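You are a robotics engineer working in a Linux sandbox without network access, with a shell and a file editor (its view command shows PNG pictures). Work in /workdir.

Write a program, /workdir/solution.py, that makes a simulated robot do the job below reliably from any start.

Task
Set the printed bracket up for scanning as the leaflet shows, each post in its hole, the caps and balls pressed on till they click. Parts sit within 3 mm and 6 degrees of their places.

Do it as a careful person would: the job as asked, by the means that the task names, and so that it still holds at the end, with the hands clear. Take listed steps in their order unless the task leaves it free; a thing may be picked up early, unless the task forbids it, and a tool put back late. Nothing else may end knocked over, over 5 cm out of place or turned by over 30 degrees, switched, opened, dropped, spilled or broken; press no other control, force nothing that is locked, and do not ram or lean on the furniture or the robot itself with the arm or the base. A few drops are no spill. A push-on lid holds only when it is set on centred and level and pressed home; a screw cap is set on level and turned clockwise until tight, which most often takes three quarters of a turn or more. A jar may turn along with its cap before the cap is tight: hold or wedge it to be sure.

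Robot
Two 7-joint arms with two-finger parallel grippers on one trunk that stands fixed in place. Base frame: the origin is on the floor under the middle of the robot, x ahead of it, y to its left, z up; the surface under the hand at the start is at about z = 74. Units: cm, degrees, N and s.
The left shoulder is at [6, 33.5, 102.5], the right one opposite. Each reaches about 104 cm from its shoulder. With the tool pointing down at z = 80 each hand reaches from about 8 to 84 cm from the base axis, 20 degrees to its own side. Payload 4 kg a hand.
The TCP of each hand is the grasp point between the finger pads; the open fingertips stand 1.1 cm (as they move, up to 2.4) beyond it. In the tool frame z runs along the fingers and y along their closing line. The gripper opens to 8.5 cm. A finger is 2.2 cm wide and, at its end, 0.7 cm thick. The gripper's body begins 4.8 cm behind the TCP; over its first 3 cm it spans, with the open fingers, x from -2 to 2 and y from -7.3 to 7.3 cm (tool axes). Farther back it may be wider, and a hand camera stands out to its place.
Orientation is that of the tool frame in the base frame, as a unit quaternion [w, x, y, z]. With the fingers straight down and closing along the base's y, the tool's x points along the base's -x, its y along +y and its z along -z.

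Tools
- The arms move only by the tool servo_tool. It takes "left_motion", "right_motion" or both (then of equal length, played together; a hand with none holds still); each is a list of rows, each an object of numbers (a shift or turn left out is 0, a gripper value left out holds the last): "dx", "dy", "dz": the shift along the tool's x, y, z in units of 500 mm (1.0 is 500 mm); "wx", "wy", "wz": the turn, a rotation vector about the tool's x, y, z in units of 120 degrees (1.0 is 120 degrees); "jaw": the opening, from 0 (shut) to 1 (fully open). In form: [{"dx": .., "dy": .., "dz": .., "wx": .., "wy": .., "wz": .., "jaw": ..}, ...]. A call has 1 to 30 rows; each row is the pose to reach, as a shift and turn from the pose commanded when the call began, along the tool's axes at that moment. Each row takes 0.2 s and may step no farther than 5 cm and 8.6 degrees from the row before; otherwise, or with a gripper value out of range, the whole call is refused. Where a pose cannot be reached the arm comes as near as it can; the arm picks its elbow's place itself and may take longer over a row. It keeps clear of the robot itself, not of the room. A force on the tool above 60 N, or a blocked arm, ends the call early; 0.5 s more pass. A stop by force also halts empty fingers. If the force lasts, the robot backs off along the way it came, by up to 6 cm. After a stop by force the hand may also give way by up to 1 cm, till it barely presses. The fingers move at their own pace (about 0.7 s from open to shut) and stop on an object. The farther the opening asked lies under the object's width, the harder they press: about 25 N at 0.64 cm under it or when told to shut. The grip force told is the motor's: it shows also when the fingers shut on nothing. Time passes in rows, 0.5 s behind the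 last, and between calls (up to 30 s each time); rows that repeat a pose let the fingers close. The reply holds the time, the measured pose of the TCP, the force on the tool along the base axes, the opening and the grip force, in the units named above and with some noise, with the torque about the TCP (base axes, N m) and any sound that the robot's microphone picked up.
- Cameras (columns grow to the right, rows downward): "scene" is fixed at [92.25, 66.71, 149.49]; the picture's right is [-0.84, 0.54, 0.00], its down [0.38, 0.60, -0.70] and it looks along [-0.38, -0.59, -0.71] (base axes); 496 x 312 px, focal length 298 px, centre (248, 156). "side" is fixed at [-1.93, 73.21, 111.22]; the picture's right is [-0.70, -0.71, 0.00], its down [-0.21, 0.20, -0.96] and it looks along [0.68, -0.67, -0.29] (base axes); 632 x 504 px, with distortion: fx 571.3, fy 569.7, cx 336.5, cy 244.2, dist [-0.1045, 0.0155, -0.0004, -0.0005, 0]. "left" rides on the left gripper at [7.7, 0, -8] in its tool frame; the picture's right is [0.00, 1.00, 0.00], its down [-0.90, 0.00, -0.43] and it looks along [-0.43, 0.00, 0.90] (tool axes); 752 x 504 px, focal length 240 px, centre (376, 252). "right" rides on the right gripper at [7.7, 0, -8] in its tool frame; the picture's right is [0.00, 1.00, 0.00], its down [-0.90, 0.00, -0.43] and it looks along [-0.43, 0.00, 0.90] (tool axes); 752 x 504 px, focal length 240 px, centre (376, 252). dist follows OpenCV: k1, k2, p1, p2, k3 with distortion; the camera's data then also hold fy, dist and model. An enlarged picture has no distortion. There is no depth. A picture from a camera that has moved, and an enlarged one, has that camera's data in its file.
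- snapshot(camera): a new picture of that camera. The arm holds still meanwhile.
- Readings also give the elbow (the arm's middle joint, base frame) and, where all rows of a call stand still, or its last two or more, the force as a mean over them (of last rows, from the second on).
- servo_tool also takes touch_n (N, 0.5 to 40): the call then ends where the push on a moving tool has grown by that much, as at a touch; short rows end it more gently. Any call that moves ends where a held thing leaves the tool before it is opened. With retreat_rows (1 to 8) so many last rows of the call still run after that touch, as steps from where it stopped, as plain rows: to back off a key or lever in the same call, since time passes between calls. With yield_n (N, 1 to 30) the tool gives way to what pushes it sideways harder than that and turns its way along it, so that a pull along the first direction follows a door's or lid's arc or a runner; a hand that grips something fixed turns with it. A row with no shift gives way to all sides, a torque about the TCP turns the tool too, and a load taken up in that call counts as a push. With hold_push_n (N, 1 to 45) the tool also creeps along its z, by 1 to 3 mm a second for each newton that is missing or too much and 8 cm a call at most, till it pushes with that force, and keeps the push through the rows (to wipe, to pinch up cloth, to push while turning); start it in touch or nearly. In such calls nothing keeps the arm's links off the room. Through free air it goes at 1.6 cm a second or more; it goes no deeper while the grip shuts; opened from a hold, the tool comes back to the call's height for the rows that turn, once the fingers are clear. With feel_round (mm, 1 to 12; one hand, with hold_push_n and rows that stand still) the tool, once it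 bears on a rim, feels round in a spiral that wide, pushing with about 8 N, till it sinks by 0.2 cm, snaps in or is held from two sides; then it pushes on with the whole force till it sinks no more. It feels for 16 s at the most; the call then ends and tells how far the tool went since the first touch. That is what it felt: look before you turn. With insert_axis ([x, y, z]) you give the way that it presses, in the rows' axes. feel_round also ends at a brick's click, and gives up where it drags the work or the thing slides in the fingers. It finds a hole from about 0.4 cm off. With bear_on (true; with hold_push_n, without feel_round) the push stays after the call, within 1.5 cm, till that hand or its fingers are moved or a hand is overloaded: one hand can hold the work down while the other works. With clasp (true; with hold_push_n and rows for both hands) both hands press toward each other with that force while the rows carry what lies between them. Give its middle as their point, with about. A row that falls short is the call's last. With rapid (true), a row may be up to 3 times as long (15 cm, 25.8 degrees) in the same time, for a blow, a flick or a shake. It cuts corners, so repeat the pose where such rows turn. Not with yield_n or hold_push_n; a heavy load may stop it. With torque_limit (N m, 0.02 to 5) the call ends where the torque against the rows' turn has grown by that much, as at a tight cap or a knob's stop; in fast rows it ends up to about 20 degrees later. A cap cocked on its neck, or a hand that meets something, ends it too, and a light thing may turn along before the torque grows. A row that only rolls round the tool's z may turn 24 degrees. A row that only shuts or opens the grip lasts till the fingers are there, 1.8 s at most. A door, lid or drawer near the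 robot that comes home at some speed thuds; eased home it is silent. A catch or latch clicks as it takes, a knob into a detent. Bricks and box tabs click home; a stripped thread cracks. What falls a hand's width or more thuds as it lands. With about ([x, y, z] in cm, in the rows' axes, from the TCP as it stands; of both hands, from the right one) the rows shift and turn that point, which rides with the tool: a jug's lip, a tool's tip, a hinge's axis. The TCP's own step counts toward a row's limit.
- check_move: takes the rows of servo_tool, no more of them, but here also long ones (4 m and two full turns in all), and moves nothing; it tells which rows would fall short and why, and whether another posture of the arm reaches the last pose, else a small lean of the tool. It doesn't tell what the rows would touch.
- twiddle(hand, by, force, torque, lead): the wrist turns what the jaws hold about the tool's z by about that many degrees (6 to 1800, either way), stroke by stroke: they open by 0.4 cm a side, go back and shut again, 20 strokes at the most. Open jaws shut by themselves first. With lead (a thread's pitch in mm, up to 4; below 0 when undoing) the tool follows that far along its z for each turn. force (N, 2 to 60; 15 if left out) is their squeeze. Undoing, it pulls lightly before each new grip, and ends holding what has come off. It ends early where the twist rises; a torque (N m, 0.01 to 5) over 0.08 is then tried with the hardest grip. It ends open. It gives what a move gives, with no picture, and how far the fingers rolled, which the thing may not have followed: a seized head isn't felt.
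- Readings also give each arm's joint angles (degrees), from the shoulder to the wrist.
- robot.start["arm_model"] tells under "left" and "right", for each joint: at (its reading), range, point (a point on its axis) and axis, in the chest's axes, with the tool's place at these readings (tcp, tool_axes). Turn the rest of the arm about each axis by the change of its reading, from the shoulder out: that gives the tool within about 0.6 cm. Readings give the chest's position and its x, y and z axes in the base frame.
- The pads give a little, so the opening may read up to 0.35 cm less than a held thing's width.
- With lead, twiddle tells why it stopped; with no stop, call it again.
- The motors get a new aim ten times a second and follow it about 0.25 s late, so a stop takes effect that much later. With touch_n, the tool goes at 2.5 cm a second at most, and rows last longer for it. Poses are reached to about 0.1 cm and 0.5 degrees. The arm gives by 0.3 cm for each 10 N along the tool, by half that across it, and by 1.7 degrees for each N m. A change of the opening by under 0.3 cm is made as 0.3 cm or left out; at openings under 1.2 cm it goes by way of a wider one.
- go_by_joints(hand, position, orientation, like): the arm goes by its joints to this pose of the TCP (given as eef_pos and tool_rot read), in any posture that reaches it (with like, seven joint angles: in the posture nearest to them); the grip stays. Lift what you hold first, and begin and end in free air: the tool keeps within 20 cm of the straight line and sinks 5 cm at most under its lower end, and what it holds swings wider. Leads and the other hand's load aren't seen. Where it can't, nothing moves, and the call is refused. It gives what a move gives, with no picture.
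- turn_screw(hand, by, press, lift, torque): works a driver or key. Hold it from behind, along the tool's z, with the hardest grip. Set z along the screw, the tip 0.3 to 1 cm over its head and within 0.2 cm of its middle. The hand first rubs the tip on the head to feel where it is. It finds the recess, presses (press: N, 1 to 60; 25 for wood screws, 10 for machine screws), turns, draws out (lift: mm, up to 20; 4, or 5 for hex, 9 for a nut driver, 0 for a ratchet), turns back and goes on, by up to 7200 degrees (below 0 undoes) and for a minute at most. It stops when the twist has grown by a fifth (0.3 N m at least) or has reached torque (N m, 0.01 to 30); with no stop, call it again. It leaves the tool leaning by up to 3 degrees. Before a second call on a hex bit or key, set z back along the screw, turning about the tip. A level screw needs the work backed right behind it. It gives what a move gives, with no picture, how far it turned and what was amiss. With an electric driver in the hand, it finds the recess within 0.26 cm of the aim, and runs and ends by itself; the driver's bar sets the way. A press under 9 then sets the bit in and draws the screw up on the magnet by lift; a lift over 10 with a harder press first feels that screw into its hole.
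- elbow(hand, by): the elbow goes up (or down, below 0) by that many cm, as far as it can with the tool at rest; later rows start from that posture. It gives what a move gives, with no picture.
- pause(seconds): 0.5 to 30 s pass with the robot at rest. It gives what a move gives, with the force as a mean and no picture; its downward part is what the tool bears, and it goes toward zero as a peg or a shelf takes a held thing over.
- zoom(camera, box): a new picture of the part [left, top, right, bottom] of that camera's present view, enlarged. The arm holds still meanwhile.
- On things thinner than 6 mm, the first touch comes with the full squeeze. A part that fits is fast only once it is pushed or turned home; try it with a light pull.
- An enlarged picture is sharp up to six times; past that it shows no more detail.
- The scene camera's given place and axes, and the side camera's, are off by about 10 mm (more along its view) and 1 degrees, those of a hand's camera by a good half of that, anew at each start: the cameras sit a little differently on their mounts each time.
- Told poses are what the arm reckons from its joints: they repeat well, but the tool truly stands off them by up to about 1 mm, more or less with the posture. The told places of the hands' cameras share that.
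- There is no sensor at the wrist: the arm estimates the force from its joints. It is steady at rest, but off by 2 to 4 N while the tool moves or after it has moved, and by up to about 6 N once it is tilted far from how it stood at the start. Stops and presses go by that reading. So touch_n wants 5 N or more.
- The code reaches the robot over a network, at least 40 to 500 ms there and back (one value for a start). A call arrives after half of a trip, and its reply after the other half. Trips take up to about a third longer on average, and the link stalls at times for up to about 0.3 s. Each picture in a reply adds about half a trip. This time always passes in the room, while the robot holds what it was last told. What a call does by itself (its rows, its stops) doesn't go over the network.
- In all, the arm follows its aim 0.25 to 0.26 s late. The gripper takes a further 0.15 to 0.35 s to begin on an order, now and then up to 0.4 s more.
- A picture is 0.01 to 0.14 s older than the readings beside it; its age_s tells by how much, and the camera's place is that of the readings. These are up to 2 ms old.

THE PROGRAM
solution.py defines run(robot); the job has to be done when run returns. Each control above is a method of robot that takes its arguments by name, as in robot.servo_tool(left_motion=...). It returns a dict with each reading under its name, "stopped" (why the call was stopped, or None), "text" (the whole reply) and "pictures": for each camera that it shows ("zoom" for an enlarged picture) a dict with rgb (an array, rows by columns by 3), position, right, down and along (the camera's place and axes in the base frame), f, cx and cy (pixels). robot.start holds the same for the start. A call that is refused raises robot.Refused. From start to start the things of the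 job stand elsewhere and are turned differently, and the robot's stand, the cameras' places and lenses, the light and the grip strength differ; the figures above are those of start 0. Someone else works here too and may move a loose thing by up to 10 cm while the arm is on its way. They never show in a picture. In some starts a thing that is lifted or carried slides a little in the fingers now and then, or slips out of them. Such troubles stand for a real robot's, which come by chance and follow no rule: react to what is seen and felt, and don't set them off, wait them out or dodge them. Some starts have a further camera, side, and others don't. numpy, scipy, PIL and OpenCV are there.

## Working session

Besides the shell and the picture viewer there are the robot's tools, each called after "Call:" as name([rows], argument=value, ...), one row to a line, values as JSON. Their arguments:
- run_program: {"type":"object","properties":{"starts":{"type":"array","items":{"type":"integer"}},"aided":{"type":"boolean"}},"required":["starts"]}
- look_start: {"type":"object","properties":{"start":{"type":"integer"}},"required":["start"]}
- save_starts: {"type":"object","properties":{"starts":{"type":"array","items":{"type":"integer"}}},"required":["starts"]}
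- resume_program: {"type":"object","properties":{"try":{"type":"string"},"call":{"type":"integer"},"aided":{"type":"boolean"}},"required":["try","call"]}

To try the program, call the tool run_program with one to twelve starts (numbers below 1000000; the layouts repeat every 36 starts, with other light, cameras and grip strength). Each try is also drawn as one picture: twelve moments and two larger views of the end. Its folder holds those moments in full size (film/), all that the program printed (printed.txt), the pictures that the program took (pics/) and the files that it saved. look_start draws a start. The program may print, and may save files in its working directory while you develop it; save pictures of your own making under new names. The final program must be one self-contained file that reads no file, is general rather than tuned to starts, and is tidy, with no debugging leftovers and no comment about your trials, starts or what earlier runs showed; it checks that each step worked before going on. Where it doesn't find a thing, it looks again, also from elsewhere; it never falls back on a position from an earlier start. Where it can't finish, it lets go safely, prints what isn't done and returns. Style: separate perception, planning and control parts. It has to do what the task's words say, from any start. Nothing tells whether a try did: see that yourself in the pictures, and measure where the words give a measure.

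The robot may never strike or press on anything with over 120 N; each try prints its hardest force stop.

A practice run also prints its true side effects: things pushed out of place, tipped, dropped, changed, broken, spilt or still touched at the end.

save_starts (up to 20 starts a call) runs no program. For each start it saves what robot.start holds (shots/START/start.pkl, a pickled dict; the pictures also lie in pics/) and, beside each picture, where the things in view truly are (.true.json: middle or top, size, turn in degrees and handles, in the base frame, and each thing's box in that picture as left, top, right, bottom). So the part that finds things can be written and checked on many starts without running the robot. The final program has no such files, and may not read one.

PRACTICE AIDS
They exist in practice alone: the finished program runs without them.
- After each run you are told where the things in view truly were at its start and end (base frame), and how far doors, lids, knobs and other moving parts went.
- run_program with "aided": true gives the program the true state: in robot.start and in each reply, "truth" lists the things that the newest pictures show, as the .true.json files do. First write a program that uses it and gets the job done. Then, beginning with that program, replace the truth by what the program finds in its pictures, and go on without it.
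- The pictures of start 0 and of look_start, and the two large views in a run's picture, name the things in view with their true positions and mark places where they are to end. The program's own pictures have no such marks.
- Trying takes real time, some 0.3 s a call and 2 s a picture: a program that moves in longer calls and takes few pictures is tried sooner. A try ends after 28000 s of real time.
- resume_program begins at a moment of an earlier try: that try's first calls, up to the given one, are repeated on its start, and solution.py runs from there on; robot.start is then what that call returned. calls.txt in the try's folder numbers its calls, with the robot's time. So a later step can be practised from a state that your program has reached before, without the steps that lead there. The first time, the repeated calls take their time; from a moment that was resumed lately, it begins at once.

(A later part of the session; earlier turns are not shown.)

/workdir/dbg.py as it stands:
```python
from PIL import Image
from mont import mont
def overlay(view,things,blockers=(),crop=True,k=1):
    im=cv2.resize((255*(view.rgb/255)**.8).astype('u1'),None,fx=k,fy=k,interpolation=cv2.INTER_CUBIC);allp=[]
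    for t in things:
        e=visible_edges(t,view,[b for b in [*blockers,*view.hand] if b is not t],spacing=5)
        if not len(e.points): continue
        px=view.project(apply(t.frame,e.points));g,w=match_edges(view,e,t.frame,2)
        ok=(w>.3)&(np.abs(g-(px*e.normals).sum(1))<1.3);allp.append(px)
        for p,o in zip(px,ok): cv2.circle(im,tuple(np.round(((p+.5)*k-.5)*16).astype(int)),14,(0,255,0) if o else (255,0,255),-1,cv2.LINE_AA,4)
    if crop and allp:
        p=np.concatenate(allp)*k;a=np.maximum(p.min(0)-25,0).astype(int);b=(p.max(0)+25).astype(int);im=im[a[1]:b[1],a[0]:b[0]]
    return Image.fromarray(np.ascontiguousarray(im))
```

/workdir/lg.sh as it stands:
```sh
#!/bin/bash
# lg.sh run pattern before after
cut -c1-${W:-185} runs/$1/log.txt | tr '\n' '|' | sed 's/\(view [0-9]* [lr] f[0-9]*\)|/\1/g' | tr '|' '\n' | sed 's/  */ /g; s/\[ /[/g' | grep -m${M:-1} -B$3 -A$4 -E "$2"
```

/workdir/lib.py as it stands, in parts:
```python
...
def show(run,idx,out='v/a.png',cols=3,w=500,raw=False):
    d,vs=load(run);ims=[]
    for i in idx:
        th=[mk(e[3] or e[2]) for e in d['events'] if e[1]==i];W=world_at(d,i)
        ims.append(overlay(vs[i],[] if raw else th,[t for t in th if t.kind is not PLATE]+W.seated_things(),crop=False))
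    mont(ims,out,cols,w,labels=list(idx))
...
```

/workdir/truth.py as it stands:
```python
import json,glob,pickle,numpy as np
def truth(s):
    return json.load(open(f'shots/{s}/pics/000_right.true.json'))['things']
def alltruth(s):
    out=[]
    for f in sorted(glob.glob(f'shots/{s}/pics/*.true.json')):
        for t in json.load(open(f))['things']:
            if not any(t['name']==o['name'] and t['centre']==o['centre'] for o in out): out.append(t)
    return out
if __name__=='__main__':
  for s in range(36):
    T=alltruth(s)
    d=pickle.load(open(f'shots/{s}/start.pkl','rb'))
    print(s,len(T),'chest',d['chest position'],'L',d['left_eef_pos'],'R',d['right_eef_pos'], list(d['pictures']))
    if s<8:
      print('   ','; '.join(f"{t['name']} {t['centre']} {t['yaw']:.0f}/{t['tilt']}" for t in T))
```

Call:
run_program(starts=[36,40,43,44,57,39])

```text
start 36: the program ran to its end; ended at 703 s after 374 calls; force stops 0; side effects: none; picture: runs/013_start36/film.png
truly, at the start (base frame, cm): hole plate middle [62.9, -1.2, 75.0], turned -94.0 degrees; rest post middle [68.7, 47.0, 76.1], turned -120.0 degrees; rest post middle [87.3, 21.6, 76.1], turned -54.0 degrees; rest post middle [43.1, 19.5, 76.1], turned 137.0 degrees; clamp post middle [39.9, 6.3, 76.9], turned 137.0 degrees; clamp post middle [69.2, 32.3, 76.9], turned 14.0 degrees; printed bracket middle [86.6, 34.3, 75.7], turned -109.0 degrees; clamp strap middle [69.8, -22.2, 74.5], turned 125.0 degrees; long stem middle [56.3, -24.4, 79.2], turned -84.0 degrees; long stem middle [57.2, -33.5, 79.2], turned -84.0 degrees; short stem middle [65.9, -31.2, 76.5], turned -167.0 degrees; target drum middle [47.4, -45.3, 75.9], turned -125.0 degrees; clamp cap middle [64.8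, 17.3, 74.8], turned -154.0 degrees; clamp cap middle [59.1, 45.1, 74.8], turned -146.0 degrees; reference ball middle [48.2, -26.0, 75.3], turned -151.0 degrees; reference ball middle [52.5, -18.4, 75.3], turned -79.0 degrees
truly, at the end (base frame, cm): hole plate middle [62.9, -1.2, 75.0], turned -94.0 degrees; rest post middle [61.1, 3.1, 76.9], turned -153.0 degrees; rest post middle [69.3, -1.6, 76.9], turned -37.0 degrees; rest post middle [60.6, -5.3, 76.9], turned 58.0 degrees; clamp post middle [64.7, -5.5, 77.7], turned 55.0 degrees; clamp post middle [65.3, 2.8, 77.7], turned -60.0 degrees; printed bracket middle [64.8, -1.4, 80.0], turned -93.0 degrees; clamp strap middle [65.0, -1.4, 79.7], turned -94.0 degrees; long stem middle [56.3, -24.4, 79.2], turned -84.0 degrees; long stem middle [57.2, -33.5, 79.2], turned -84.0 degrees; short stem middle [65.9, -31.2, 76.5], turned -167.0 degrees; target drum middle [47.4, -45.3, 75.9], turned -125.0 degrees; clamp cap middle [65.2, 2.8, 81.0], turned -101.0 degrees; clamp cap middle [59.1, 45.1, 74.8], turned -146.0 degrees; reference ball middle [48.2, -26.0, 75.3], turned -151.0 degrees; reference ball middle [52.5, -18.4, 75.3], turned -79.0 degrees
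Setback: the rest post is not between the fingers.
Setback: there is no way to take a rest post.
Setback: there is no way to take a rest post.
Setback: there is no way to take a rest post.
Setback: there is no way to take a rest post.
Setback: there is no way to take a rest post.
Setback: the strap did not go into its seat.
Setback: the cap came off under the push.
Setback: the cap does not stand on its seat.
Setback: the cap does not stand on its seat.
Setback: the cap does not stand on its seat.
Setback: the cap does not stand on its seat.
Setback: the cap does not stand on its seat.
Setback: the cap does not stand on its seat.
Not done: step 5, a cap is not on its seat.
Not done: step 5, a cap is not on its seat.
Not done: step 6, a target drum is not on its seat.
Not done: step 7, a short stem is not on its seat.
Not done: step 7, a long stem is not on its seat.
Not done: step 7, a long stem is not on its seat.
Not done: step 8, a ball is not on its seat.
Not done: step 8, a ball is not on its seat.
Not done: step 8, a ball is not on its seat.
7 of 16 parts are on their seats.
real 1089

start 40: the program ran to its end; ended at 766 s after 350 calls; force stops 0; side effects: none; picture: runs/013_start40/film.png
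truly, at the start (base frame, cm): hole plate middle [72.9, 3.2, 75.0], turned 89.0 degrees; rest post middle [47.6, 40.0, 76.1], turned -2.0 degrees; rest post middle [52.8, 3.8, 76.1], turned 101.0 degrees; rest post middle [65.9, 38.6, 76.1], turned 74.0 degrees; clamp post middle [74.6, 44.2, 76.9], turned -3.0 degrees; clamp post middle [56.5, 10.2, 76.9], turned 4.0 degrees; printed bracket middle [76.4, 30.8, 75.7], turned -124.0 degrees; clamp strap middle [74.3, -25.6, 74.5], turned -71.0 degrees; long stem middle [57.5, -15.1, 79.2], turned -90.0 degrees; long stem middle [57.5, -24.3, 79.2], turned -90.0 degrees; short stem middle [51.0, -17.4, 76.5], turned -165.0 degrees; target drum middle [72.0, -15.3, 75.9], turned -177.0 degrees; clamp cap middle [51.8, 12.6, 74.8], turned 36.0 degrees; clamp cap middle [49.4, 30.1, 74.8], turned -155.0 degrees; reference ball middle [44.1, -23.4, 75.3], turned -9.0 degrees; reference ball middle [56.8, -38.7, 75.3], turned 10.0 degrees
truly, at the end (base frame, cm): hole plate middle [72.9, 3.2, 75.0], turned 89.0 degrees; rest post middle [66.6, 3.3, 76.9], turned 72.0 degrees; rest post middle [74.9, -1.1, 76.9], turned 24.0 degrees; rest post middle [75.1, 7.3, 76.9], turned 147.0 degrees; clamp post middle [70.9, 7.5, 77.7], turned -95.0 degrees; clamp post middle [70.7, -0.9, 77.7], turned -12.0 degrees; printed bracket middle [70.9, 3.2, 79.5], turned 89.0 degrees; clamp strap middle [70.8, 3.3, 79.1], turned 89.0 degrees; long stem middle [75.2, 11.5, 79.4], turned -46.0 degrees; long stem middle [66.3, -5.0, 79.4], turned -62.0 degrees; short stem middle [79.1, -1.2, 77.3], turned 122.0 degrees; target drum middle [66.8, 11.7, 76.7], turned 136.0 degrees; clamp cap middle [70.7, -0.9, 80.4], turned 0.0 degrees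; clamp cap middle [70.9, 7.5, 80.4], turned -22.0 degrees; reference ball middle [75.2, 11.5, 85.0], turned 110.0 degrees; reference ball middle [66.3, -5.0, 85.0], turned 90.0 degrees
Setback: the cap did not go into its seat.
16 of 16 parts are on their seats.
real 1132

start 43: the program ran to its end; ended at 621 s after 330 calls; force stops 0; side effects: none; picture: runs/013_start43/film.png
truly, at the start (base frame, cm): hole plate middle [67.9, -8.8, 75.0], turned -93.0 degrees; rest post middle [74.9, 22.9, 76.1], turned -148.0 degrees; rest post middle [80.0, 42.4, 76.1], turned -87.0 degrees; rest post middle [40.7, 23.3, 76.1], turned 69.0 degrees; clamp post middle [49.2, -12.2, 76.9], turned -16.0 degrees; clamp post middle [85.3, 0.1, 76.9], turned -70.0 degrees; printed bracket middle [74.4, 13.1, 75.7], turned -88.0 degrees; clamp strap middle [83.2, -23.9, 74.5], turned -93.0 degrees; long stem middle [61.4, -24.6, 79.2], turned -96.0 degrees; long stem middle [60.5, -33.7, 79.2], turned -96.0 degrees; short stem middle [73.8, -24.4, 76.5], turned 27.0 degrees; target drum middle [72.2, -44.4, 75.9], turned -168.0 degrees; clamp cap middle [38.9, 4.4, 74.8], turned 166.0 degrees; clamp cap middle [56.0, 34.3, 74.8], turned -58.0 degrees; reference ball middle [51.5, -47.9, 75.3], turned -111.0 degrees; reference ball middle [38.3, -26.8, 75.3], turned -80.0 degrees
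truly, at the end (base frame, cm): hole plate middle [67.9, -8.8, 75.0], turned -93.0 degrees; rest post middle [66.0, -4.5, 76.9], turned -166.0 degrees; rest post middle [65.5, -12.9, 76.9], turned -134.0 degrees; rest post middle [74.2, -9.2, 76.9], turned 7.0 degrees; clamp post middle [70.3, -4.7, 77.7], turned 26.0 degrees; clamp post middle [69.8, -13.1, 77.7], turned -28.0 degrees; printed bracket middle [69.9, -8.9, 79.5], turned -93.0 degrees; clamp strap middle [70.0, -8.9, 79.1], turned -93.0 degrees; long stem middle [65.3, -17.1, 79.4], turned -99.0 degrees; long stem middle [74.7, -0.8, 79.4], turned -39.0 degrees; short stem middle [61.9, -4.2, 77.3], turned 39.0 degrees; target drum middle [73.7, -17.5, 76.7], turned 145.0 degrees; clamp cap middle [70.3, -4.7, 80.4], turned 102.0 degrees; clamp cap middle [69.8, -13.1, 80.4], turned -164.0 degrees; reference ball middle [61.9, -4.2, 80.8], turned -95.0 degrees; reference ball middle [74.7, -0.8, 85.0], turned -107.0 degrees
16 of 16 parts are on their seats.
real 962

start 44: the program ran to its end; ended at 747 s after 379 calls; force stops 0; side effects: none; picture: runs/013_start44/film.png
truly, at the start (base frame, cm): hole plate middle [70.7, -6.6, 75.0], turned 54.0 degrees; rest post middle [41.6, 17.9, 76.1], turned -77.0 degrees; rest post middle [67.7, 20.7, 75.1], turned 82.0 degrees; rest post middle [40.1, 7.1, 76.1], turned 118.0 degrees; clamp post middle [82.1, 33.2, 76.9], turned 132.0 degrees; clamp post middle [86.9, 28.0, 76.9], turned -26.0 degrees; printed bracket middle [78.6, 17.0, 75.7], turned -72.0 degrees; clamp strap middle [82.4, -33.8, 74.5], turned 22.0 degrees; long stem middle [63.4, -27.0, 79.2], turned -91.0 degrees; long stem middle [63.2, -36.2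, 79.2], turned -91.0 degrees; short stem middle [50.6, -5.9, 76.5], turned 133.0 degrees; target drum middle [52.2, -22.5, 75.9], turned -83.0 degrees; clamp cap middle [70.0, 32.6, 74.8], turned -92.0 degrees; clamp cap middle [79.3, 26.9, 74.8], turned -178.0 degrees; reference ball middle [73.4, -46.4, 75.3], turned 88.0 degrees; reference ball middle [73.8, -24.9, 75.3], turned 32.0 degrees
truly, at the end (base frame, cm): hole plate middle [70.7, -6.6, 75.0], turned 54.0 degrees; rest post middle [74.9, -4.5, 76.9], turned -143.0 degrees; rest post middle [65.6, -2.9, 76.9], turned 90.0 degrees; rest post middle [69.9, -11.3, 76.9], turned 51.0 degrees; clamp post middle [66.5, -8.8, 77.7], turned 95.0 degrees; clamp post middle [71.5, -2.0, 77.7], turned -82.0 degrees; printed bracket middle [69.2, -5.5, 79.5], turned 54.0 degrees; clamp strap middle [69.0, -5.4, 79.1], turned 54.0 degrees; long stem middle [60.7, -9.7, 79.4], turned -70.0 degrees; long stem middle [77.4, -1.1, 79.4], turned -111.0 degrees; short stem middle [73.3, -13.8, 77.3], turned 156.0 degrees; target drum middle [70.6, 3.8, 76.7], turned -135.0 degrees; clamp cap middle [66.5, -8.8, 80.4], turned -53.0 degrees; clamp cap middle [71.5, -2.0, 80.4], turned 126.0 degrees; reference ball middle [60.7, -9.7, 85.0], turned 121.0 degrees; reference ball middle [77.4, -1.1, 85.0], turned 156.0 degrees
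Setback: the rest post is not in the fingers.
Setback: the cap is not between the fingers.
Setback: the ball did not go into its seat.
Setback: the ball did not go into its seat.
16 of 16 parts are on their seats.
real 1182

start 57: the program ran to its end; ended at 816 s after 355 calls; force stops 0; side effects: none; picture: runs/013_start57/film.png
truly, at the start (base frame, cm): hole plate middle [62.6, -1.1, 75.0], turned -88.0 degrees; rest post middle [49.1, 11.0, 76.1], turned 124.0 degrees; rest post middle [45.7, 34.6, 76.1], turned 60.0 degrees; rest post middle [69.5, 33.1, 76.1], turned 4.0 degrees; clamp post middle [65.4, 36.2, 76.9], turned -23.0 degrees; clamp post middle [76.6, -0.6, 76.9], turned -8.0 degrees; printed bracket middle [71.8, 23.1, 75.7], turned -71.0 degrees; clamp strap middle [43.7, -3.9, 74.5], turned -135.0 degrees; long stem middle [44.8, -19.4, 79.2], turned -73.0 degrees; long stem middle [47.5, -28.2, 79.2], turned -73.0 degrees; short stem middle [59.5, -21.2, 76.5], turned -178.0 degrees; target drum middle [63.3, -33.3, 75.9], turned 23.0 degrees; clamp cap middle [85.1, 33.0, 74.8], turned 78.0 degrees; clamp cap middle [38.1, 15.0, 74.8], turned -114.0 degrees; reference ball middle [75.7, 10.2, 75.3], turned -154.0 degrees; reference ball middle [76.7, -26.8, 75.3], turned -178.0 degrees
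truly, at the end (base frame, cm): hole plate middle [62.6, -1.1, 75.0], turned -88.0 degrees; rest post middle [60.4, 3.0, 76.9], turned 96.0 degrees; rest post middle [69.0, -0.9, 76.9], turned -74.0 degrees; rest post middle [60.7, -5.4, 76.9], turned -10.0 degrees; clamp post middle [64.6, 3.1, 77.7], turned -66.0 degrees; clamp post middle [64.9, -5.3, 77.7], turned -6.0 degrees; printed bracket middle [64.6, -1.0, 79.5], turned -88.0 degrees; clamp strap middle [64.8, -1.1, 79.1], turned -88.0 degrees; long stem middle [60.8, -9.6, 79.4], turned -60.0 degrees; long stem middle [68.7, 7.4, 79.4], turned 65.0 degrees; short stem middle [56.2, 2.8, 77.3], turned -176.0 degrees; target drum middle [69.2, -9.4, 76.7], turned -20.0 degrees; clamp cap middle [64.9, -5.3, 80.4], turned 37.0 degrees; clamp cap middle [64.6, 3.1, 80.4], turned -154.0 degrees; reference ball middle [60.8, -9.6, 85.0], turned -149.0 degrees; reference ball middle [68.7, 7.4, 85.0], turned -103.0 degrees
Setback: the rest post is not in the fingers.
16 of 16 parts are on their seats.
real 1172

start 39: the program ran to its end; ended at 768 s after 347 calls; force stops 0; side effects: none; picture: runs/013_start39/film.png
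truly, at the start (base frame, cm): hole plate middle [53.3, -9.0, 75.0], turned 70.0 degrees; rest post middle [65.2, 16.4, 76.1], turned -105.0 degrees; rest post middle [73.4, 11.2, 76.1], turned -104.0 degrees; rest post middle [60.7, 25.9, 76.1], turned -167.0 degrees; clamp post middle [81.1, 9.4, 76.9], turned -160.0 degrees; clamp post middle [41.6, 8.6, 76.9], turned -172.0 degrees; printed bracket middle [65.9, 40.2, 75.7], turned 65.0 degrees; clamp strap middle [69.3, -35.9, 74.5], turned -25.0 degrees; long stem middle [56.4, -34.5, 79.2], turned -83.0 degrees; long stem middle [57.5, -43.6, 79.2], turned -83.0 degrees; short stem middle [67.2, -45.3, 76.5], turned 110.0 degrees; target drum middle [66.4, -27.1, 75.9], turned -100.0 degrees; clamp cap middle [52.1, 26.2, 74.8], turned -85.0 degrees; clamp cap middle [75.1, 0.4, 74.8], turned -102.0 degrees; reference ball middle [79.3, -4.9, 75.3], turned 170.0 degrees; reference ball middle [42.7, -46.3, 75.3], turned 69.0 degrees
truly, at the end (base frame, cm): hole plate middle [53.3, -9.0, 75.0], turned 70.0 degrees; rest post middle [53.9, -13.7, 76.9], turned -125.0 degrees; rest post middle [47.4, -6.9, 76.9], turned -124.0 degrees; rest post middle [56.7, -5.7, 76.9], turned 158.0 degrees; clamp post middle [52.7, -4.3, 77.7], turned 93.0 degrees; clamp post middle [49.9, -12.2, 77.7], turned 94.0 degrees; printed bracket middle [51.5, -8.4, 79.5], turned 71.0 degrees; clamp strap middle [51.3, -8.3, 79.1], turned 71.0 degrees; long stem middle [58.1, -1.7, 79.4], turned -57.0 degrees; long stem middle [44.5, -14.7, 79.4], turned -57.0 degrees; short stem middle [57.8, -15.0, 77.3], turned -165.0 degrees; target drum middle [50.2, 1.1, 76.7], turned -60.0 degrees; clamp cap middle [49.9, -12.2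, 80.4], turned -118.0 degrees; clamp cap middle [52.7, -4.3, 80.4], turned -122.0 degrees; reference ball middle [44.5, -14.7, 85.0], turned 138.0 degrees; reference ball middle [57.8, -15.0, 80.8], turned -108.0 degrees
Setback: the ball did not go into its seat.
16 of 16 parts are on their seats.
real 1149
```

```bash
cd /workdir; ./lg.sh 013_start36 "not between" 14 75
```

```text
 view 24 l f772 in hand rest post [0.01 0. -0.02] rot[-0.28 0.28 0.09] sup0.62/0.41/0.62/0.55
 plate [-0.01 0. 0.02] rot[-0.05 -0.09 0.1 ] sup0.98
 t143 l n4 at[60.43 -5.48 78.92] e[0. -0.03 -0.02] r0.5 w3.15 g0.1 F[0.1, 0.2, -0.4]
 t145 l n6 at[60.4 -5.52 85.91] e[-0.03 -0.04 -0.01] r0.0 w3.15 g0.1 F[-2.8, 1.1, -1.4]
 view 25 l f1212 plate [-0.01 -0.03 0.02] rot[-0.02 -0.08 0.14] sup0.84
 on seat rest post [0.04 -0. -0. ] rot[-0.09 -0.11 -0.01] sup0.90/0.29
SEAT 2 rest post #0 real 225
 way left cost2.8 tilt30 at[87. 22.15 78.17] open4.0 
 t162 l n77 at[87.01 22.14 85.14] e[0.01 -0.01 -0.03] r0.4 w4.05 g0.1 F[-1.7, 1.6, 0.5]
 view 26 l f240 refind rest post [87.45 21.7 76.1 ] [-0.07 -0.06 -0. ] rot[0. 0. 0.] merit0.79/0.79
 view 27 l f1355 refind rest post [87.39 21.64 76.1 ] [-0.01 -0.01 0.01] rot[0. 0. 0.] merit0.90/0.90
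 t164 l n2 at[86.91 22.05 83.74] e[-0.01 -0.03 0.06] r0.3 w4.05 g0.0 F[-2.5, 0.6, 0.7]
 t167 l n4 {'touch_n': 8.0} at[86.88 22.09 78.1 ] e[-0.04 0.01 -0.08] r0.4 w4.05 g0.1 F[-1.4, 0.9, -1.0]
 view 28 l f930 refind rest post [87.38 21.63 76.11] GONE merit0.06/0.06
PRINT Setback: the rest post is not between the fingers.
SEAT 2 rest post #1 real 246
 t169 l n6 at[86.94 22.04 85.2 ] e[0.06 -0.05 0.1 ] r0.2 w4.05 g0.1 F[-2.2, 0.5, -2.2]
 view 29 l f240 found rest post[92.3 23.6 75.1]/90 missing []
 way None
 t181 l n48 at[66.7 24.17 98.09] e[-0.01 0.07 0.09] r0.5 w8.52 g0.1 F[-0.1, 0.0, 1.0]
 view 30 l f240 refind rest post [92.29 23.58 75.1 ] GONE merit0.00/0.00
PRINT Setback: there is no way to take a rest post.
SEAT 2 rest post #2 real 259
 view 31 l f240 t183 l n4 at[65.01 24.42 102.03] e[0.07 -0.02 0.03] r0.1 w8.52 g0.0 F[-1.9, -0.6, 0.8]
 t194 l n4 at[66.6 24.19 97.95] e[-0.09 0.02 -0.05] r0.2 w8.52 g0.1 F[-1.4, 0.0, 0.4]
 t195 l n2 at[66.74 24.23 98.07] e[0.05 0.06 0.07] r0.6 w8.52 g0.1 F[-1.5, 0.4, 0.1]
 BY JOINTS left [66.69 24.17 98. ] [7.3 46. -2.3 48.9 1.8 85.4 171.4]
 view 32 l f240 found rest post[92.2 23.6 75.1]/90 missing []
 way None
 t204 l n38 at[66.74 24.16 98.02] e[0.02 0.03 0.02] r0.3 w8.52 g0.1 F[-1.7, 0.0, -0.9]
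 view 33 l f240 refind rest post [92.23 23.63 75.1 ] GONE merit0.00/0.00
PRINT Setback: there is no way to take a rest post.
SEAT 2 rest post #3 real 282
 view 34 l f240 t206 l n4 at[64.81 24.47 102.02] e[-0.05 0.02 0.02] r0.0 w8.52 g0.1 F[-1.1, -1.0, 0.7]
 t216 l n4 at[66.74 24.16 98.03] e[0.05 -0.01 0.03] r0.4 w8.52 g0.1 F[-0.8, 1.2, 1.7]
 t217 l n2 at[66.69 24.17 98.04] e[-0. 0. 0.04] r0.5 w8.52 g0.1 F[-1.0, 0.3, 0.2]
 BY JOINTS left [66.69 24.17 98. ] [7.1 45.8 -2.9 49.5 2.2 84.9 170.3]
 view 35 l f240 found rest post[92.3 23.6 75.1]/90 missing []
 way None
 t227 l n38 at[66.72 24.14 98.03] e[0. 0.01 0.03] r0.3 w8.52 g0.0 F[-0.4, -2.3, 0.6]
 view 36 l f240 refind rest post [92.26 23.62 75.1 ] GONE merit0.00/0.00
PRINT Setback: there is no way to take a rest post.
SEAT 2 rest post #4 real 307
 view 37 l f240 t229 l n4 at[64.64 24.4 101.98] e[-0.11 -0.04 -0.02] r0.0 w8.52 g0.0 F[-1.6, -0.7, 0.6]
 t239 l n4 at[66.7 24.09 98.02] e[0.01 -0.05 0.02] r0.5 w8.52 g0.0 F[-0.2, 0.9, 0.9]
 t240 l n2 at[66.71 24.2 97.93] e[0.02 0.06 -0.07] r0.4 w8.52 g0.1 F[-1.0, 0.1, -0.2]
 BY JOINTS left [66.69 24.14 98. ] [7.4 45.7 -1.6 49.8 1. 84.6 171.7]
 view 38 l f240 found rest post[92.2 23.6 75.1]/90 missing []
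 way None
 t250 l n38 at[66.77 24.15 98.06] e[0.06 0.07 0.06] r0.3 w8.52 g0.1 F[-2.0, 0.7, 0.6]
 view 39 l f240 refind rest post [92.23 23.56 75.1 ] GONE merit0.00/0.00
PRINT Setback: there is no way to take a rest post.
SEAT 2 rest post #5 real 331
 view 40 l f240 t252 l n4 at[64.7 24.36 101.96] e[-0.04 -0.1 -0.04] r0.0 w8.52 g0.2 F[-0.8, -0.3, -0.1]
 t262 l n4 at[66.73 24.17 98. ] e[0.04 0.01 0. ] r0.4 w8.52 g0.0 F[-1.7, 0.2, 0.5]
 t263 l n2 at[66.69 24.12 98.02] e[-0. -0.04 0.02] r0.4 w8.52 g0.0 F[-1.5, -0.7, -0.7]
 BY JOINTS left [66.69 24.16 98. ] [7.1 45.5 -2.4 50.2 1.4 84.2 171. ]
 view 41 l f240 found rest post[92.3 23.6 75.1]/90 missing []
 way None
 t272 l n38 at[66.79 24.14 97.99] e[0.07 0. -0.01] r0.2 w8.52 g0.0 F[-3.0, 0.1, -0.2]
 view 42 l f240 refind rest post [92.29 23.63 75.1 ] GONE merit0.00/0.00
PRINT Setback: there is no way to take a rest post.
SEAT 2 rest post #6 real 357
 view 43 l f240 t274 l n4 at[64.85 24.49 101.94] e[-0.07 0.06 -0.06] r0.1 w8.52 g0.1 F[-1.8, -0.4, -0.5]
 t285 l n4 at[66.71 24.07 97.92] e[0.02 -0.08 -0.08] r0.2 w8.52 g0.0 F[-1.8, -1.6, 1.3]
 t286 l n2 at[66.68 24.11 98.09] e[-0.01 -0.04 0.09] r0.1 w8.52 g0.0 F[-1.1, -0.7, -1.6]
 BY JOINTS left [66.69 24.15 98. ] [7.3 45.7 -2.4 49.6 1.7 84.8 170.8]
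 view 44 l f240 found rest post[92.4 23.7 75.1]/90 missing []
 way left cost8.5 tilt29 at[91.76 24.45 77.39] open3.1 STOPOVER
 t296 l n4 at[64.76 24.46 101.95] e[-0.07 0.06 -0.05] r0.4 w3.12 g0.0 F[-2.3, 0.4, -0.5]
 t301 l n8 at[90.96 24.47 94.4 ] e[-0.8 0.02 0.4 ] r0.5 w3.12 g0.0 F[-2.5, 0.8, 0.4]
 t303 l n7 at[91.83 24.46 84.45] e[0.07 0.01 0.06] r0.3 w3.12 g0.0 F[-0.7, 1.0, 0.7]
 BY JOINTS left [91.76 24.45 84.39] [1. 75.4 -2.6 18. -11.1 59.9 158.7]
 view 45 l f240 refind rest post [92.39 23.69 75.1 ] [-0.11 -0.03 -0. ] rot[0. -0. 0.77] merit0.74/0.74
 view 46 l f1331 refind rest post [92.28 23.66 75.1 ] [-0.03 -0.01 0. ] rot[-0. -0. 1.37] merit0.73/0.73
 t305 l n2 at[91.56 24.42 82.87] e[-0.04 0.04 -0.02] r0.4 w3.12 g0.0 F[-1.9, 1.4, -0.1]
 t308 l n4 {'touch_n': 8.0} at[91.63 24.35 77.38] e[0.03 -0.03 -0.01] r0.5 w3.12 g0.1 F[-2.3, -1.3, 0.1]
 view 47 l f1113 refind rest post [92.25 23.65 75.1 ] [0.08 0.03 0.01] rot[-0. -0. 0.54] merit0.69/0.69
 t310 l n4 at[91.64 24.36 77.4 ] e[0.01 0.01 0.02] r0.4 w2.16 g41.0 F[-2.5, 0.0, 0.5]
 t311 l n4 at[91.63 24.31 80.46] e[-0.01 -0.05 0.06] r0.0 w2.16 g40.9 F[-0.8, 0.5, -1.3]
 t315 l n13 at[81.26 24.73 101.97] e[-0.05 0. -0.03] r0.4 w2.16 g40.2 F[-1.9, 2.2, 0.2]
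 t322 l n6 at[47.05 -0.54 93.97] e[-0.04 -0.04 -0.03] r0.5 w2.16 g40.9 F[-1.9, -0.2, -1.2]
 t324 l n8 at[47.18 -0.47 80.55] e[0.09 0.03 0.01] r0.4 w2.16 g40.5 F[-2.0, -0.2, -0.6]
 BY JOINTS left [47.09 -0.5 80.54] [49.1 53.3 0.9 72.1 17.2 69. 64.7]
 t325 l n3 at[47.06 -0.48 79.05] e[-0.03 0.02 0.01] r0.2 w2.16 g40.9 F[-0.4, 1.6, -1.4]
 t328 l n13 {'touch_n': 8.0} at[47.09 -0.52 77.59] e[0.17 -0.16 1.14] r0.4 w2.16 g41.1 F[-1.6, 0.0, 1.1] stopped in row 10 : TOUCH
 t330 l n4 at[47.09 -0.52 77.59] e[0. 0. 0.] r0.0 w3.12 g0.0 F[-1.2, 0.1, 0.4]
 t331 l n6 at[47.16 -0.47 84.59] e[0.07 0.05 0. ] r0.2 w3.12 g0.1 F[-1.7, -0.3, -0.8]
 way left cost5.4 tilt45 at[47.96 1.66 76.75] open4.0 
 t336 l n16 at[47.94 1.7 83.75] e[-0.02 0.04 0. ] r0.1 w4.05 g0.1 F[-1.4, 1.1, 2.4]
```

View /workdir/runs/013_start36/film.png

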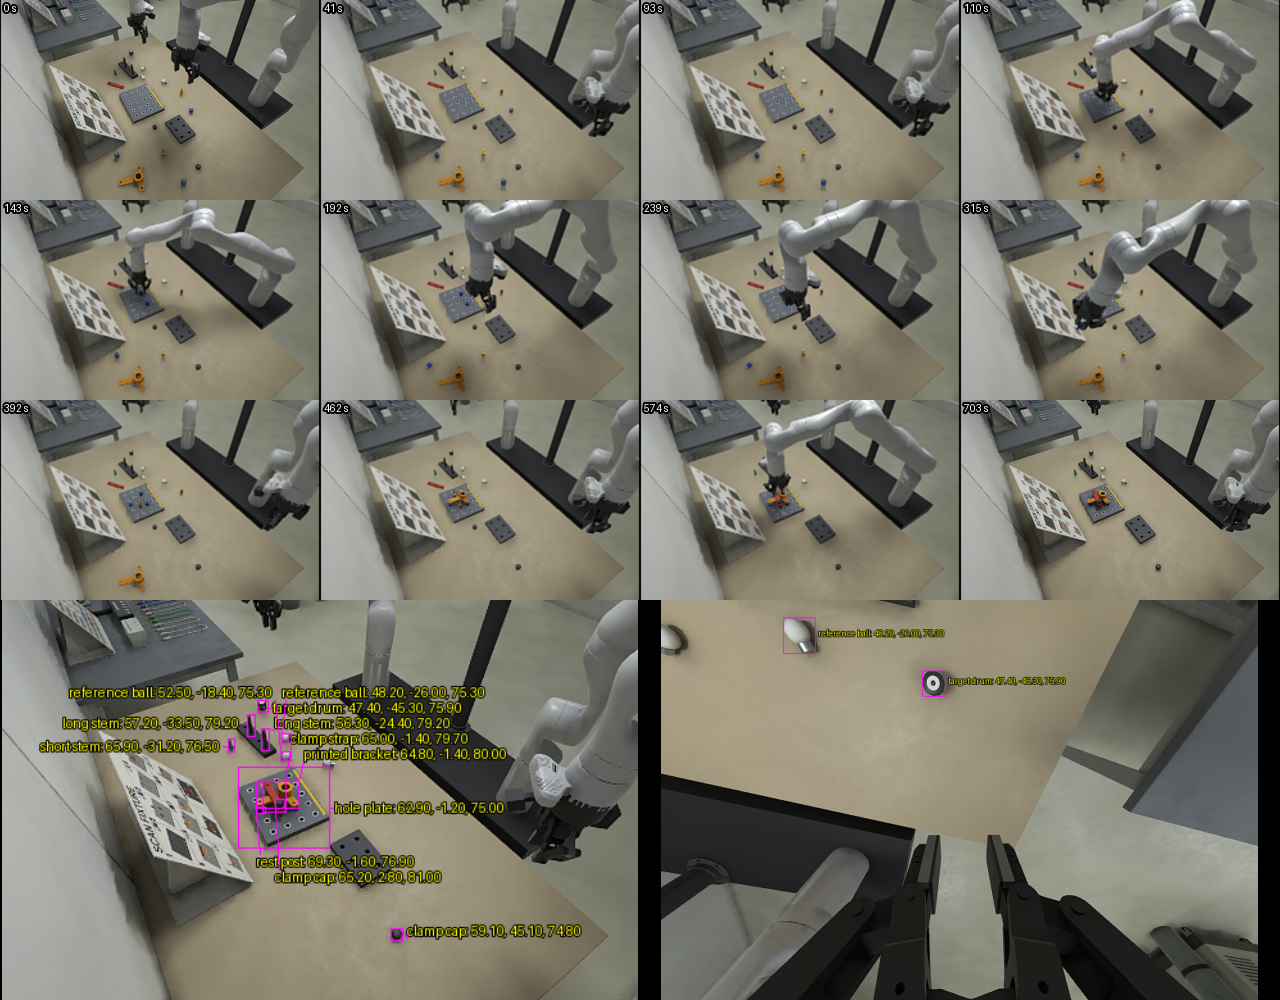

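```bash
cd /workdir && ./lg.sh 013_start36 "SEAT 5 " 0 130 | grep -v "^ t[0-9]* . n[0-9]* at.*F\[[^]]*\]$"; python - <<'E'
exec(open('lib.py').read())
show('013_start36',[26,27,28,29,30,31],raw=True)
E
```

```text
SEAT 5 bracket #0 real 563
 way left cost1.0 tilt20 at[83.16 35.25 77.78] open5.8 
 view 69 l f240 refind bracket [83.49 35.44 74.81] [-0.07 -0.02 -0. ] rot[0. 0. -0.28] merit0.92/0.92
 view 70 l f770 refind bracket [83.42 35.42 74.81] [-0.03 -0.02 0.04] rot[0. 0. -0.04] merit0.94/0.94
 t435 l n4 {'touch_n': 8.0} at[83.05 35.24 77.86] e[-0.01 0.03 0.05] r0.2 w5.76 g0.1 F[-1.2, 1.0, -1.5]
 view 71 l f654 refind bracket [83.39 35.4 74.85] [-0.02 0.01 0.03] rot[0. 0. -0.04] merit0.88/0.88
 view 72 l f240 refind hole plate [62.98 -1.2 76.18] [-0.13 -0.02 -0.04] rot[0. 0. 0.24] merit0.80/0.80
 view 73 l f491 in hand bracket [0.04 0.02 0.01] rot[0.13 -0.39 -0.71] sup0.93/0.92/0.93/0.93
 plate [0.02 -0.01 -0. ] rot[-0.1 -0.04 0.01] sup0.98
 t448 l n15 {'touch_n': 14.0} at[61.43 -1.45 82.72] e[0.39 -0.25 2.37] r0.5 w3.99 g40.4 F[-3.1, 0.8, -0.2] stopped in row 10 : TOUCH
 t452 l n3 {'hold_push_n': 14, 'feel_round': 3} at[61.11 -1.35 82. ] e[-0.32 0.1 -0.72] r3.2 w3.99 g40.4 F[-1.3, 0.8, 0.6] the left tool went since the first touch: [-0.33, 0.11, 
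 view 74 l f549 in hand bracket [-0.05 -0. -0.02] rot[0.58 -3.69 0.15] sup0.94/0.94/0.94/0.94
 plate [0.01 0.01 -0.01] rot[-0.12 -0.05 -0.02] sup0.97
 view 75 l f674 plate [0.01 -0.01 -0.01] rot[-0.09 -0.03 -0.03] sup0.86
 on seat bracket [0. -0.05 0.15] rot[-0.2 -5.74 0.09] sup0.97/0.96
SEAT 6 strap #0 real 624
 way right cost0.3 tilt0 at[67.48 -18.71 76.68] open3.8 
 view 76 r f240 refind strap [69.88 -22.15 74.5 ] [-0.04 -0.04 0. ] rot[0. 0. -0.02] merit0.93/0.93
 view 77 r f560 refind strap [69.84 -22.2 74.5 ] [-0.02 -0. 0. ] rot[0. 0. 0.05] merit0.89/0.89
 t471 r n4 {'touch_n': 8.0} at[67.46 -18.78 76.72] e[0.04 -0.03 0.04] r0.4 w3.75 g0.1 F[0.0, 2.1, 2.4]
 view 78 r f356 refind strap [69.82 -22.2 74.5 ] [0.02 -0.05 0. ] rot[0. 0. -0.06] merit0.88/0.88
 view 79 r f240 refind hole plate [62.85 -1.22 76.14] [0.09 0.03 0.01] rot[-0. -0. -0.24] merit0.76/0.76
 view 80 r f310 in hand strap [-0.04 0.04 -0.11] rot[0.1 -0.47 0.03] sup0.89/0.89/0.89/0.90
 plate [-0.01 0. -0. ] rot[-0.07 -0.01 0.01] sup0.99
 t488 r n20 {'touch_n': 14.0} at[64.76 -5.5 81.4 ] e[0.34 0.18 1.71] r0.5 w2.01 g41.0 F[0.3, -0.3, 2.3] stopped in row 19 : TOUCH
 view 81 r f307 in hand strap [-0.04 -0.02 -0.57] rot[-0.11 7.15 -0.18] sup0.65/0.89/0.88/0.87
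 plate [0.03 0.02 0.02] rot[-0.05 -0.01 -0.01] sup0.97
PRINT Setback: the strap did not go into its seat.
SEAT 6 strap #1 real 678
 view 82 r f240 t492 r n5 at[64.78 -5.24 85.4 ] e[0.03 0.05 0.07] r0.3 w2.01 g40.8 F[0.4, 2.4, 0.0]
 view 83 r f240 refind hole plate [62.94 -1.19 76.15] [0.02 0.07 0.02] rot[0. -0. 0.19] merit0.77/0.77
 view 84 r f299 in hand strap [-0.01 -0. -0.06] rot[-0.06 0.41 -0.04] sup0.89/0.89/0.89/0.88
 plate [0. 0. 0.03] rot[-0.02 -0.03 -0.01] sup0.98
 t498 r n19 {'touch_n': 14.0} at[64.92 -5.25 81.35] e[0.4 0.08 1.52] r0.3 w2.01 g40.5 F[-0.9, -1.4, 2.2] stopped in row 18 : TOUCH
 view 85 r f297 in hand strap [-0.11 0.01 -0.29] rot[-0.11 7.66 -0.06] sup0.80/0.87/0.86/0.85
 plate [0.01 -0.04 -0.01] rot[-0.03 -0.01 -0.1 ] sup0.95
 view 86 r f468 plate [-0.01 -0.01 0.04] rot[-0. -0.03 -0.13] sup0.94
 on seat strap [-0.02 0.06 0.05] rot[0.03 -0.05 0.09] sup0.83/0.84
SEAT 7 cap #0 real 710
 way left cost0.0 tilt0 at[64.83 17.42 76.69] open4.0 
 view 87 l f240 refind cap [64.83 17.42 74.8 ] [-0.05 -0.03 -0. ] rot[0. 0. 0.] merit0.83/0.83
 view 88 l f1442 refind cap [64.78 17.39 74.8 ] [-0.01 -0. -0. ] rot[0. 0. 0.] merit0.74/0.74
 t517 l n4 {'touch_n': 8.0} at[64.8 17.39 76.69] e[0.03 -0. -0. ] r0.2 w3.96 g0.1 F[-2.2, 1.5, -1.5]
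 view 89 l f1187 refind cap [64.77 17.39 74.8 ] [-0.04 0.03 -0. ] rot[0. 0. 0.] merit0.83/0.83
 view 90 l f240 refind hole plate [62.96 -1.12 76.17] [-0.07 -0.08 -0.05] rot[0. 0. 0.03] merit0.78/0.78
 view 91 l f772 in hand cap [-0. 0.03 -0.01] rot[-0.01 -0.6 -0.01] sup0.92/0.90/0.89/0.89
 plate [0. -0.01 -0.01] rot[-0.01 -0.03 0.06] sup0.98
 t527 l n15 {'touch_n': 14.0} at[65.44 2.78 83.31] e[0.47 -0.22 2.51] r0.2 w2.19 g41.0 F[-2.1, 0.4, 1.3] stopped in row 10 : TOUCH
 t533 l n3 {'hold_push_n': 14, 'feel_round': 3} at[65.5 3.02 82.59] e[0.06 0.24 -0.72] r0.9 w2.19 g40.9 F[-2.7, 1.6, 0.5] the left tool went since the first touch: [0.01, 0.25, -
 view 92 l f851 in hand cap [0. 0.01 -0. ] rot[0.12 -0.02 -0.02] sup0.85/0.85/0.85/0.84
 plate [0.02 0. 0.01] rot[0.01 -0.02 0.12] sup0.97
 view 93 l f1307 plate [0.03 -0.03 -0.01] rot[0.01 -0.04 0.09] sup0.92
 on seat cap [-0.07 0.16 0.12] rot[-0.14 -0.07 0.01] sup0.51/0.48
 t545 l n20 {'touch_n': 36.0} at[65.37 2.87 83.9 ] e[0.71 -0.29 3.42] r1.2 w0.0 g31.1 F[-2.2, 0.5, 1.4] stopped in row 20 : TOUCH
 t550 l n20 {'touch_n': 36.0} at[65.37 2.98 83.87] e[0.73 -0.19 3.52] r0.8 w0.0 g33.2 F[-2.4, 0.1, 2.6] stopped in row 19 : TOUCH
 view 94 l f1124 plate [0.02 -0.01 -0. ] rot[0. -0.04 0.12] sup0.94
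 on seat cap [-0.08 -0.1 0.61] rot[5.59 -5.07 -0.13] sup0.52/0.90
PRINT Setback: the cap came off under the push.
SEAT 7 cap #1 real 802
 view 95 l f240 way left cost0.1 tilt0 at[65.09 2.7 83.13] open4.0 
 view 96 l f240 refind cap [65.15 2.77 81.13] [-0.03 -0.01 -0. ] rot[0. 0. 0.] merit0.62/0.59
 view 97 l f1442 refind cap [65.13 2.77 81.13] [0.01 0. -0. ] rot[0. 0. 0.] merit0.58/0.36
 t560 l n4 {'touch_n': 8.0} at[65.09 2.66 83.14] e[0.02 -0.04 0.01] r0.2 w3.93 g0.0 F[-0.3, 0.4, 0.5]
 view 98 l f1204 refind cap [65.14 2.77 81.13] [0.01 -0.02 -0.01] rot[0. 0. 0.] merit0.70/0.70
 view 99 l f240 refind hole plate [62.88 -1.2 76.12] [-0. 0.01 -0.02] rot[0. -0. -0.06] merit0.81/0.81
 view 100 l f817 in hand cap [-0.04 -0.01 0.04] rot[0.02 -0.54 0.15] sup0.67/0.69/0.68/0.66
 plate [0.01 0. 0.02] rot[-0. -0.04 0.07] sup0.97
 t570 l n15 {'touch_n': 14.0} at[65.23 3.03 82.86] e[0.29 -0.14 1.85] r0.2 w2.19 g40.8 F[-2.9, 0.4, 2.3] stopped in row 12 : TOUCH
 view 101 l f880 in hand cap [-0.03 0.01 -0. ] rot[0.13 -0.47 0. ] sup0.63/0.35/0.62/0.63
 plate [0.01 0.01 0.01] rot[0.02 -0.02 0.14] sup0.97
 view 102 l f1352 plate [0.06 -0.02 0.01] rot[0.01 -0.04 0.16] sup0.98
 on seat cap [-0.03 -0.07 0.51] rot[1.03 -3.25 -0.06] sup0.66/0.84
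PRINT Setback: the cap does not stand on its seat.
SEAT 7 cap #2 real 846
 view 103 l f240 way left cost0.0 tilt0 at[65.17 2.8 82.94] open4.0 
 view 104 l f240 refind cap [65.21 2.81 81.02] [-0.04 -0.05 -0. ] rot[0. 0. 0.] merit0.61/0.61
 view 105 l f1442 refind cap [65.17 2.76 81.02] [0. -0.02 -0.01] rot[0. 0. 0.] merit0.58/0.35
 t583 l n4 {'touch_n': 8.0} at[65.11 2.71 82.89] e[-0.03 -0.02 -0.04] r0.2 w3.99 g0.1 F[-0.8, 0.4, 0.7]
 view 106 l f1192 refind cap [65.17 2.74 81.01] [-0. -0.04 -0.02] rot[0. 0. 0.] merit0.64/0.64
 view 107 l f240 refind hole plate [62.88 -1.18 76.1 ] [0.01 0.01 -0.01] rot[0. 0. 0.07] merit0.80/0.80
 view 108 l f783 in hand cap [-0.15 -0.01 0.18] rot[0.08 -0.03 0.04] sup0.64/0.80/0.78/0.78
 plate [0.01 0. 0.03] rot[-0.01 -0. 0.04] sup0.98
```

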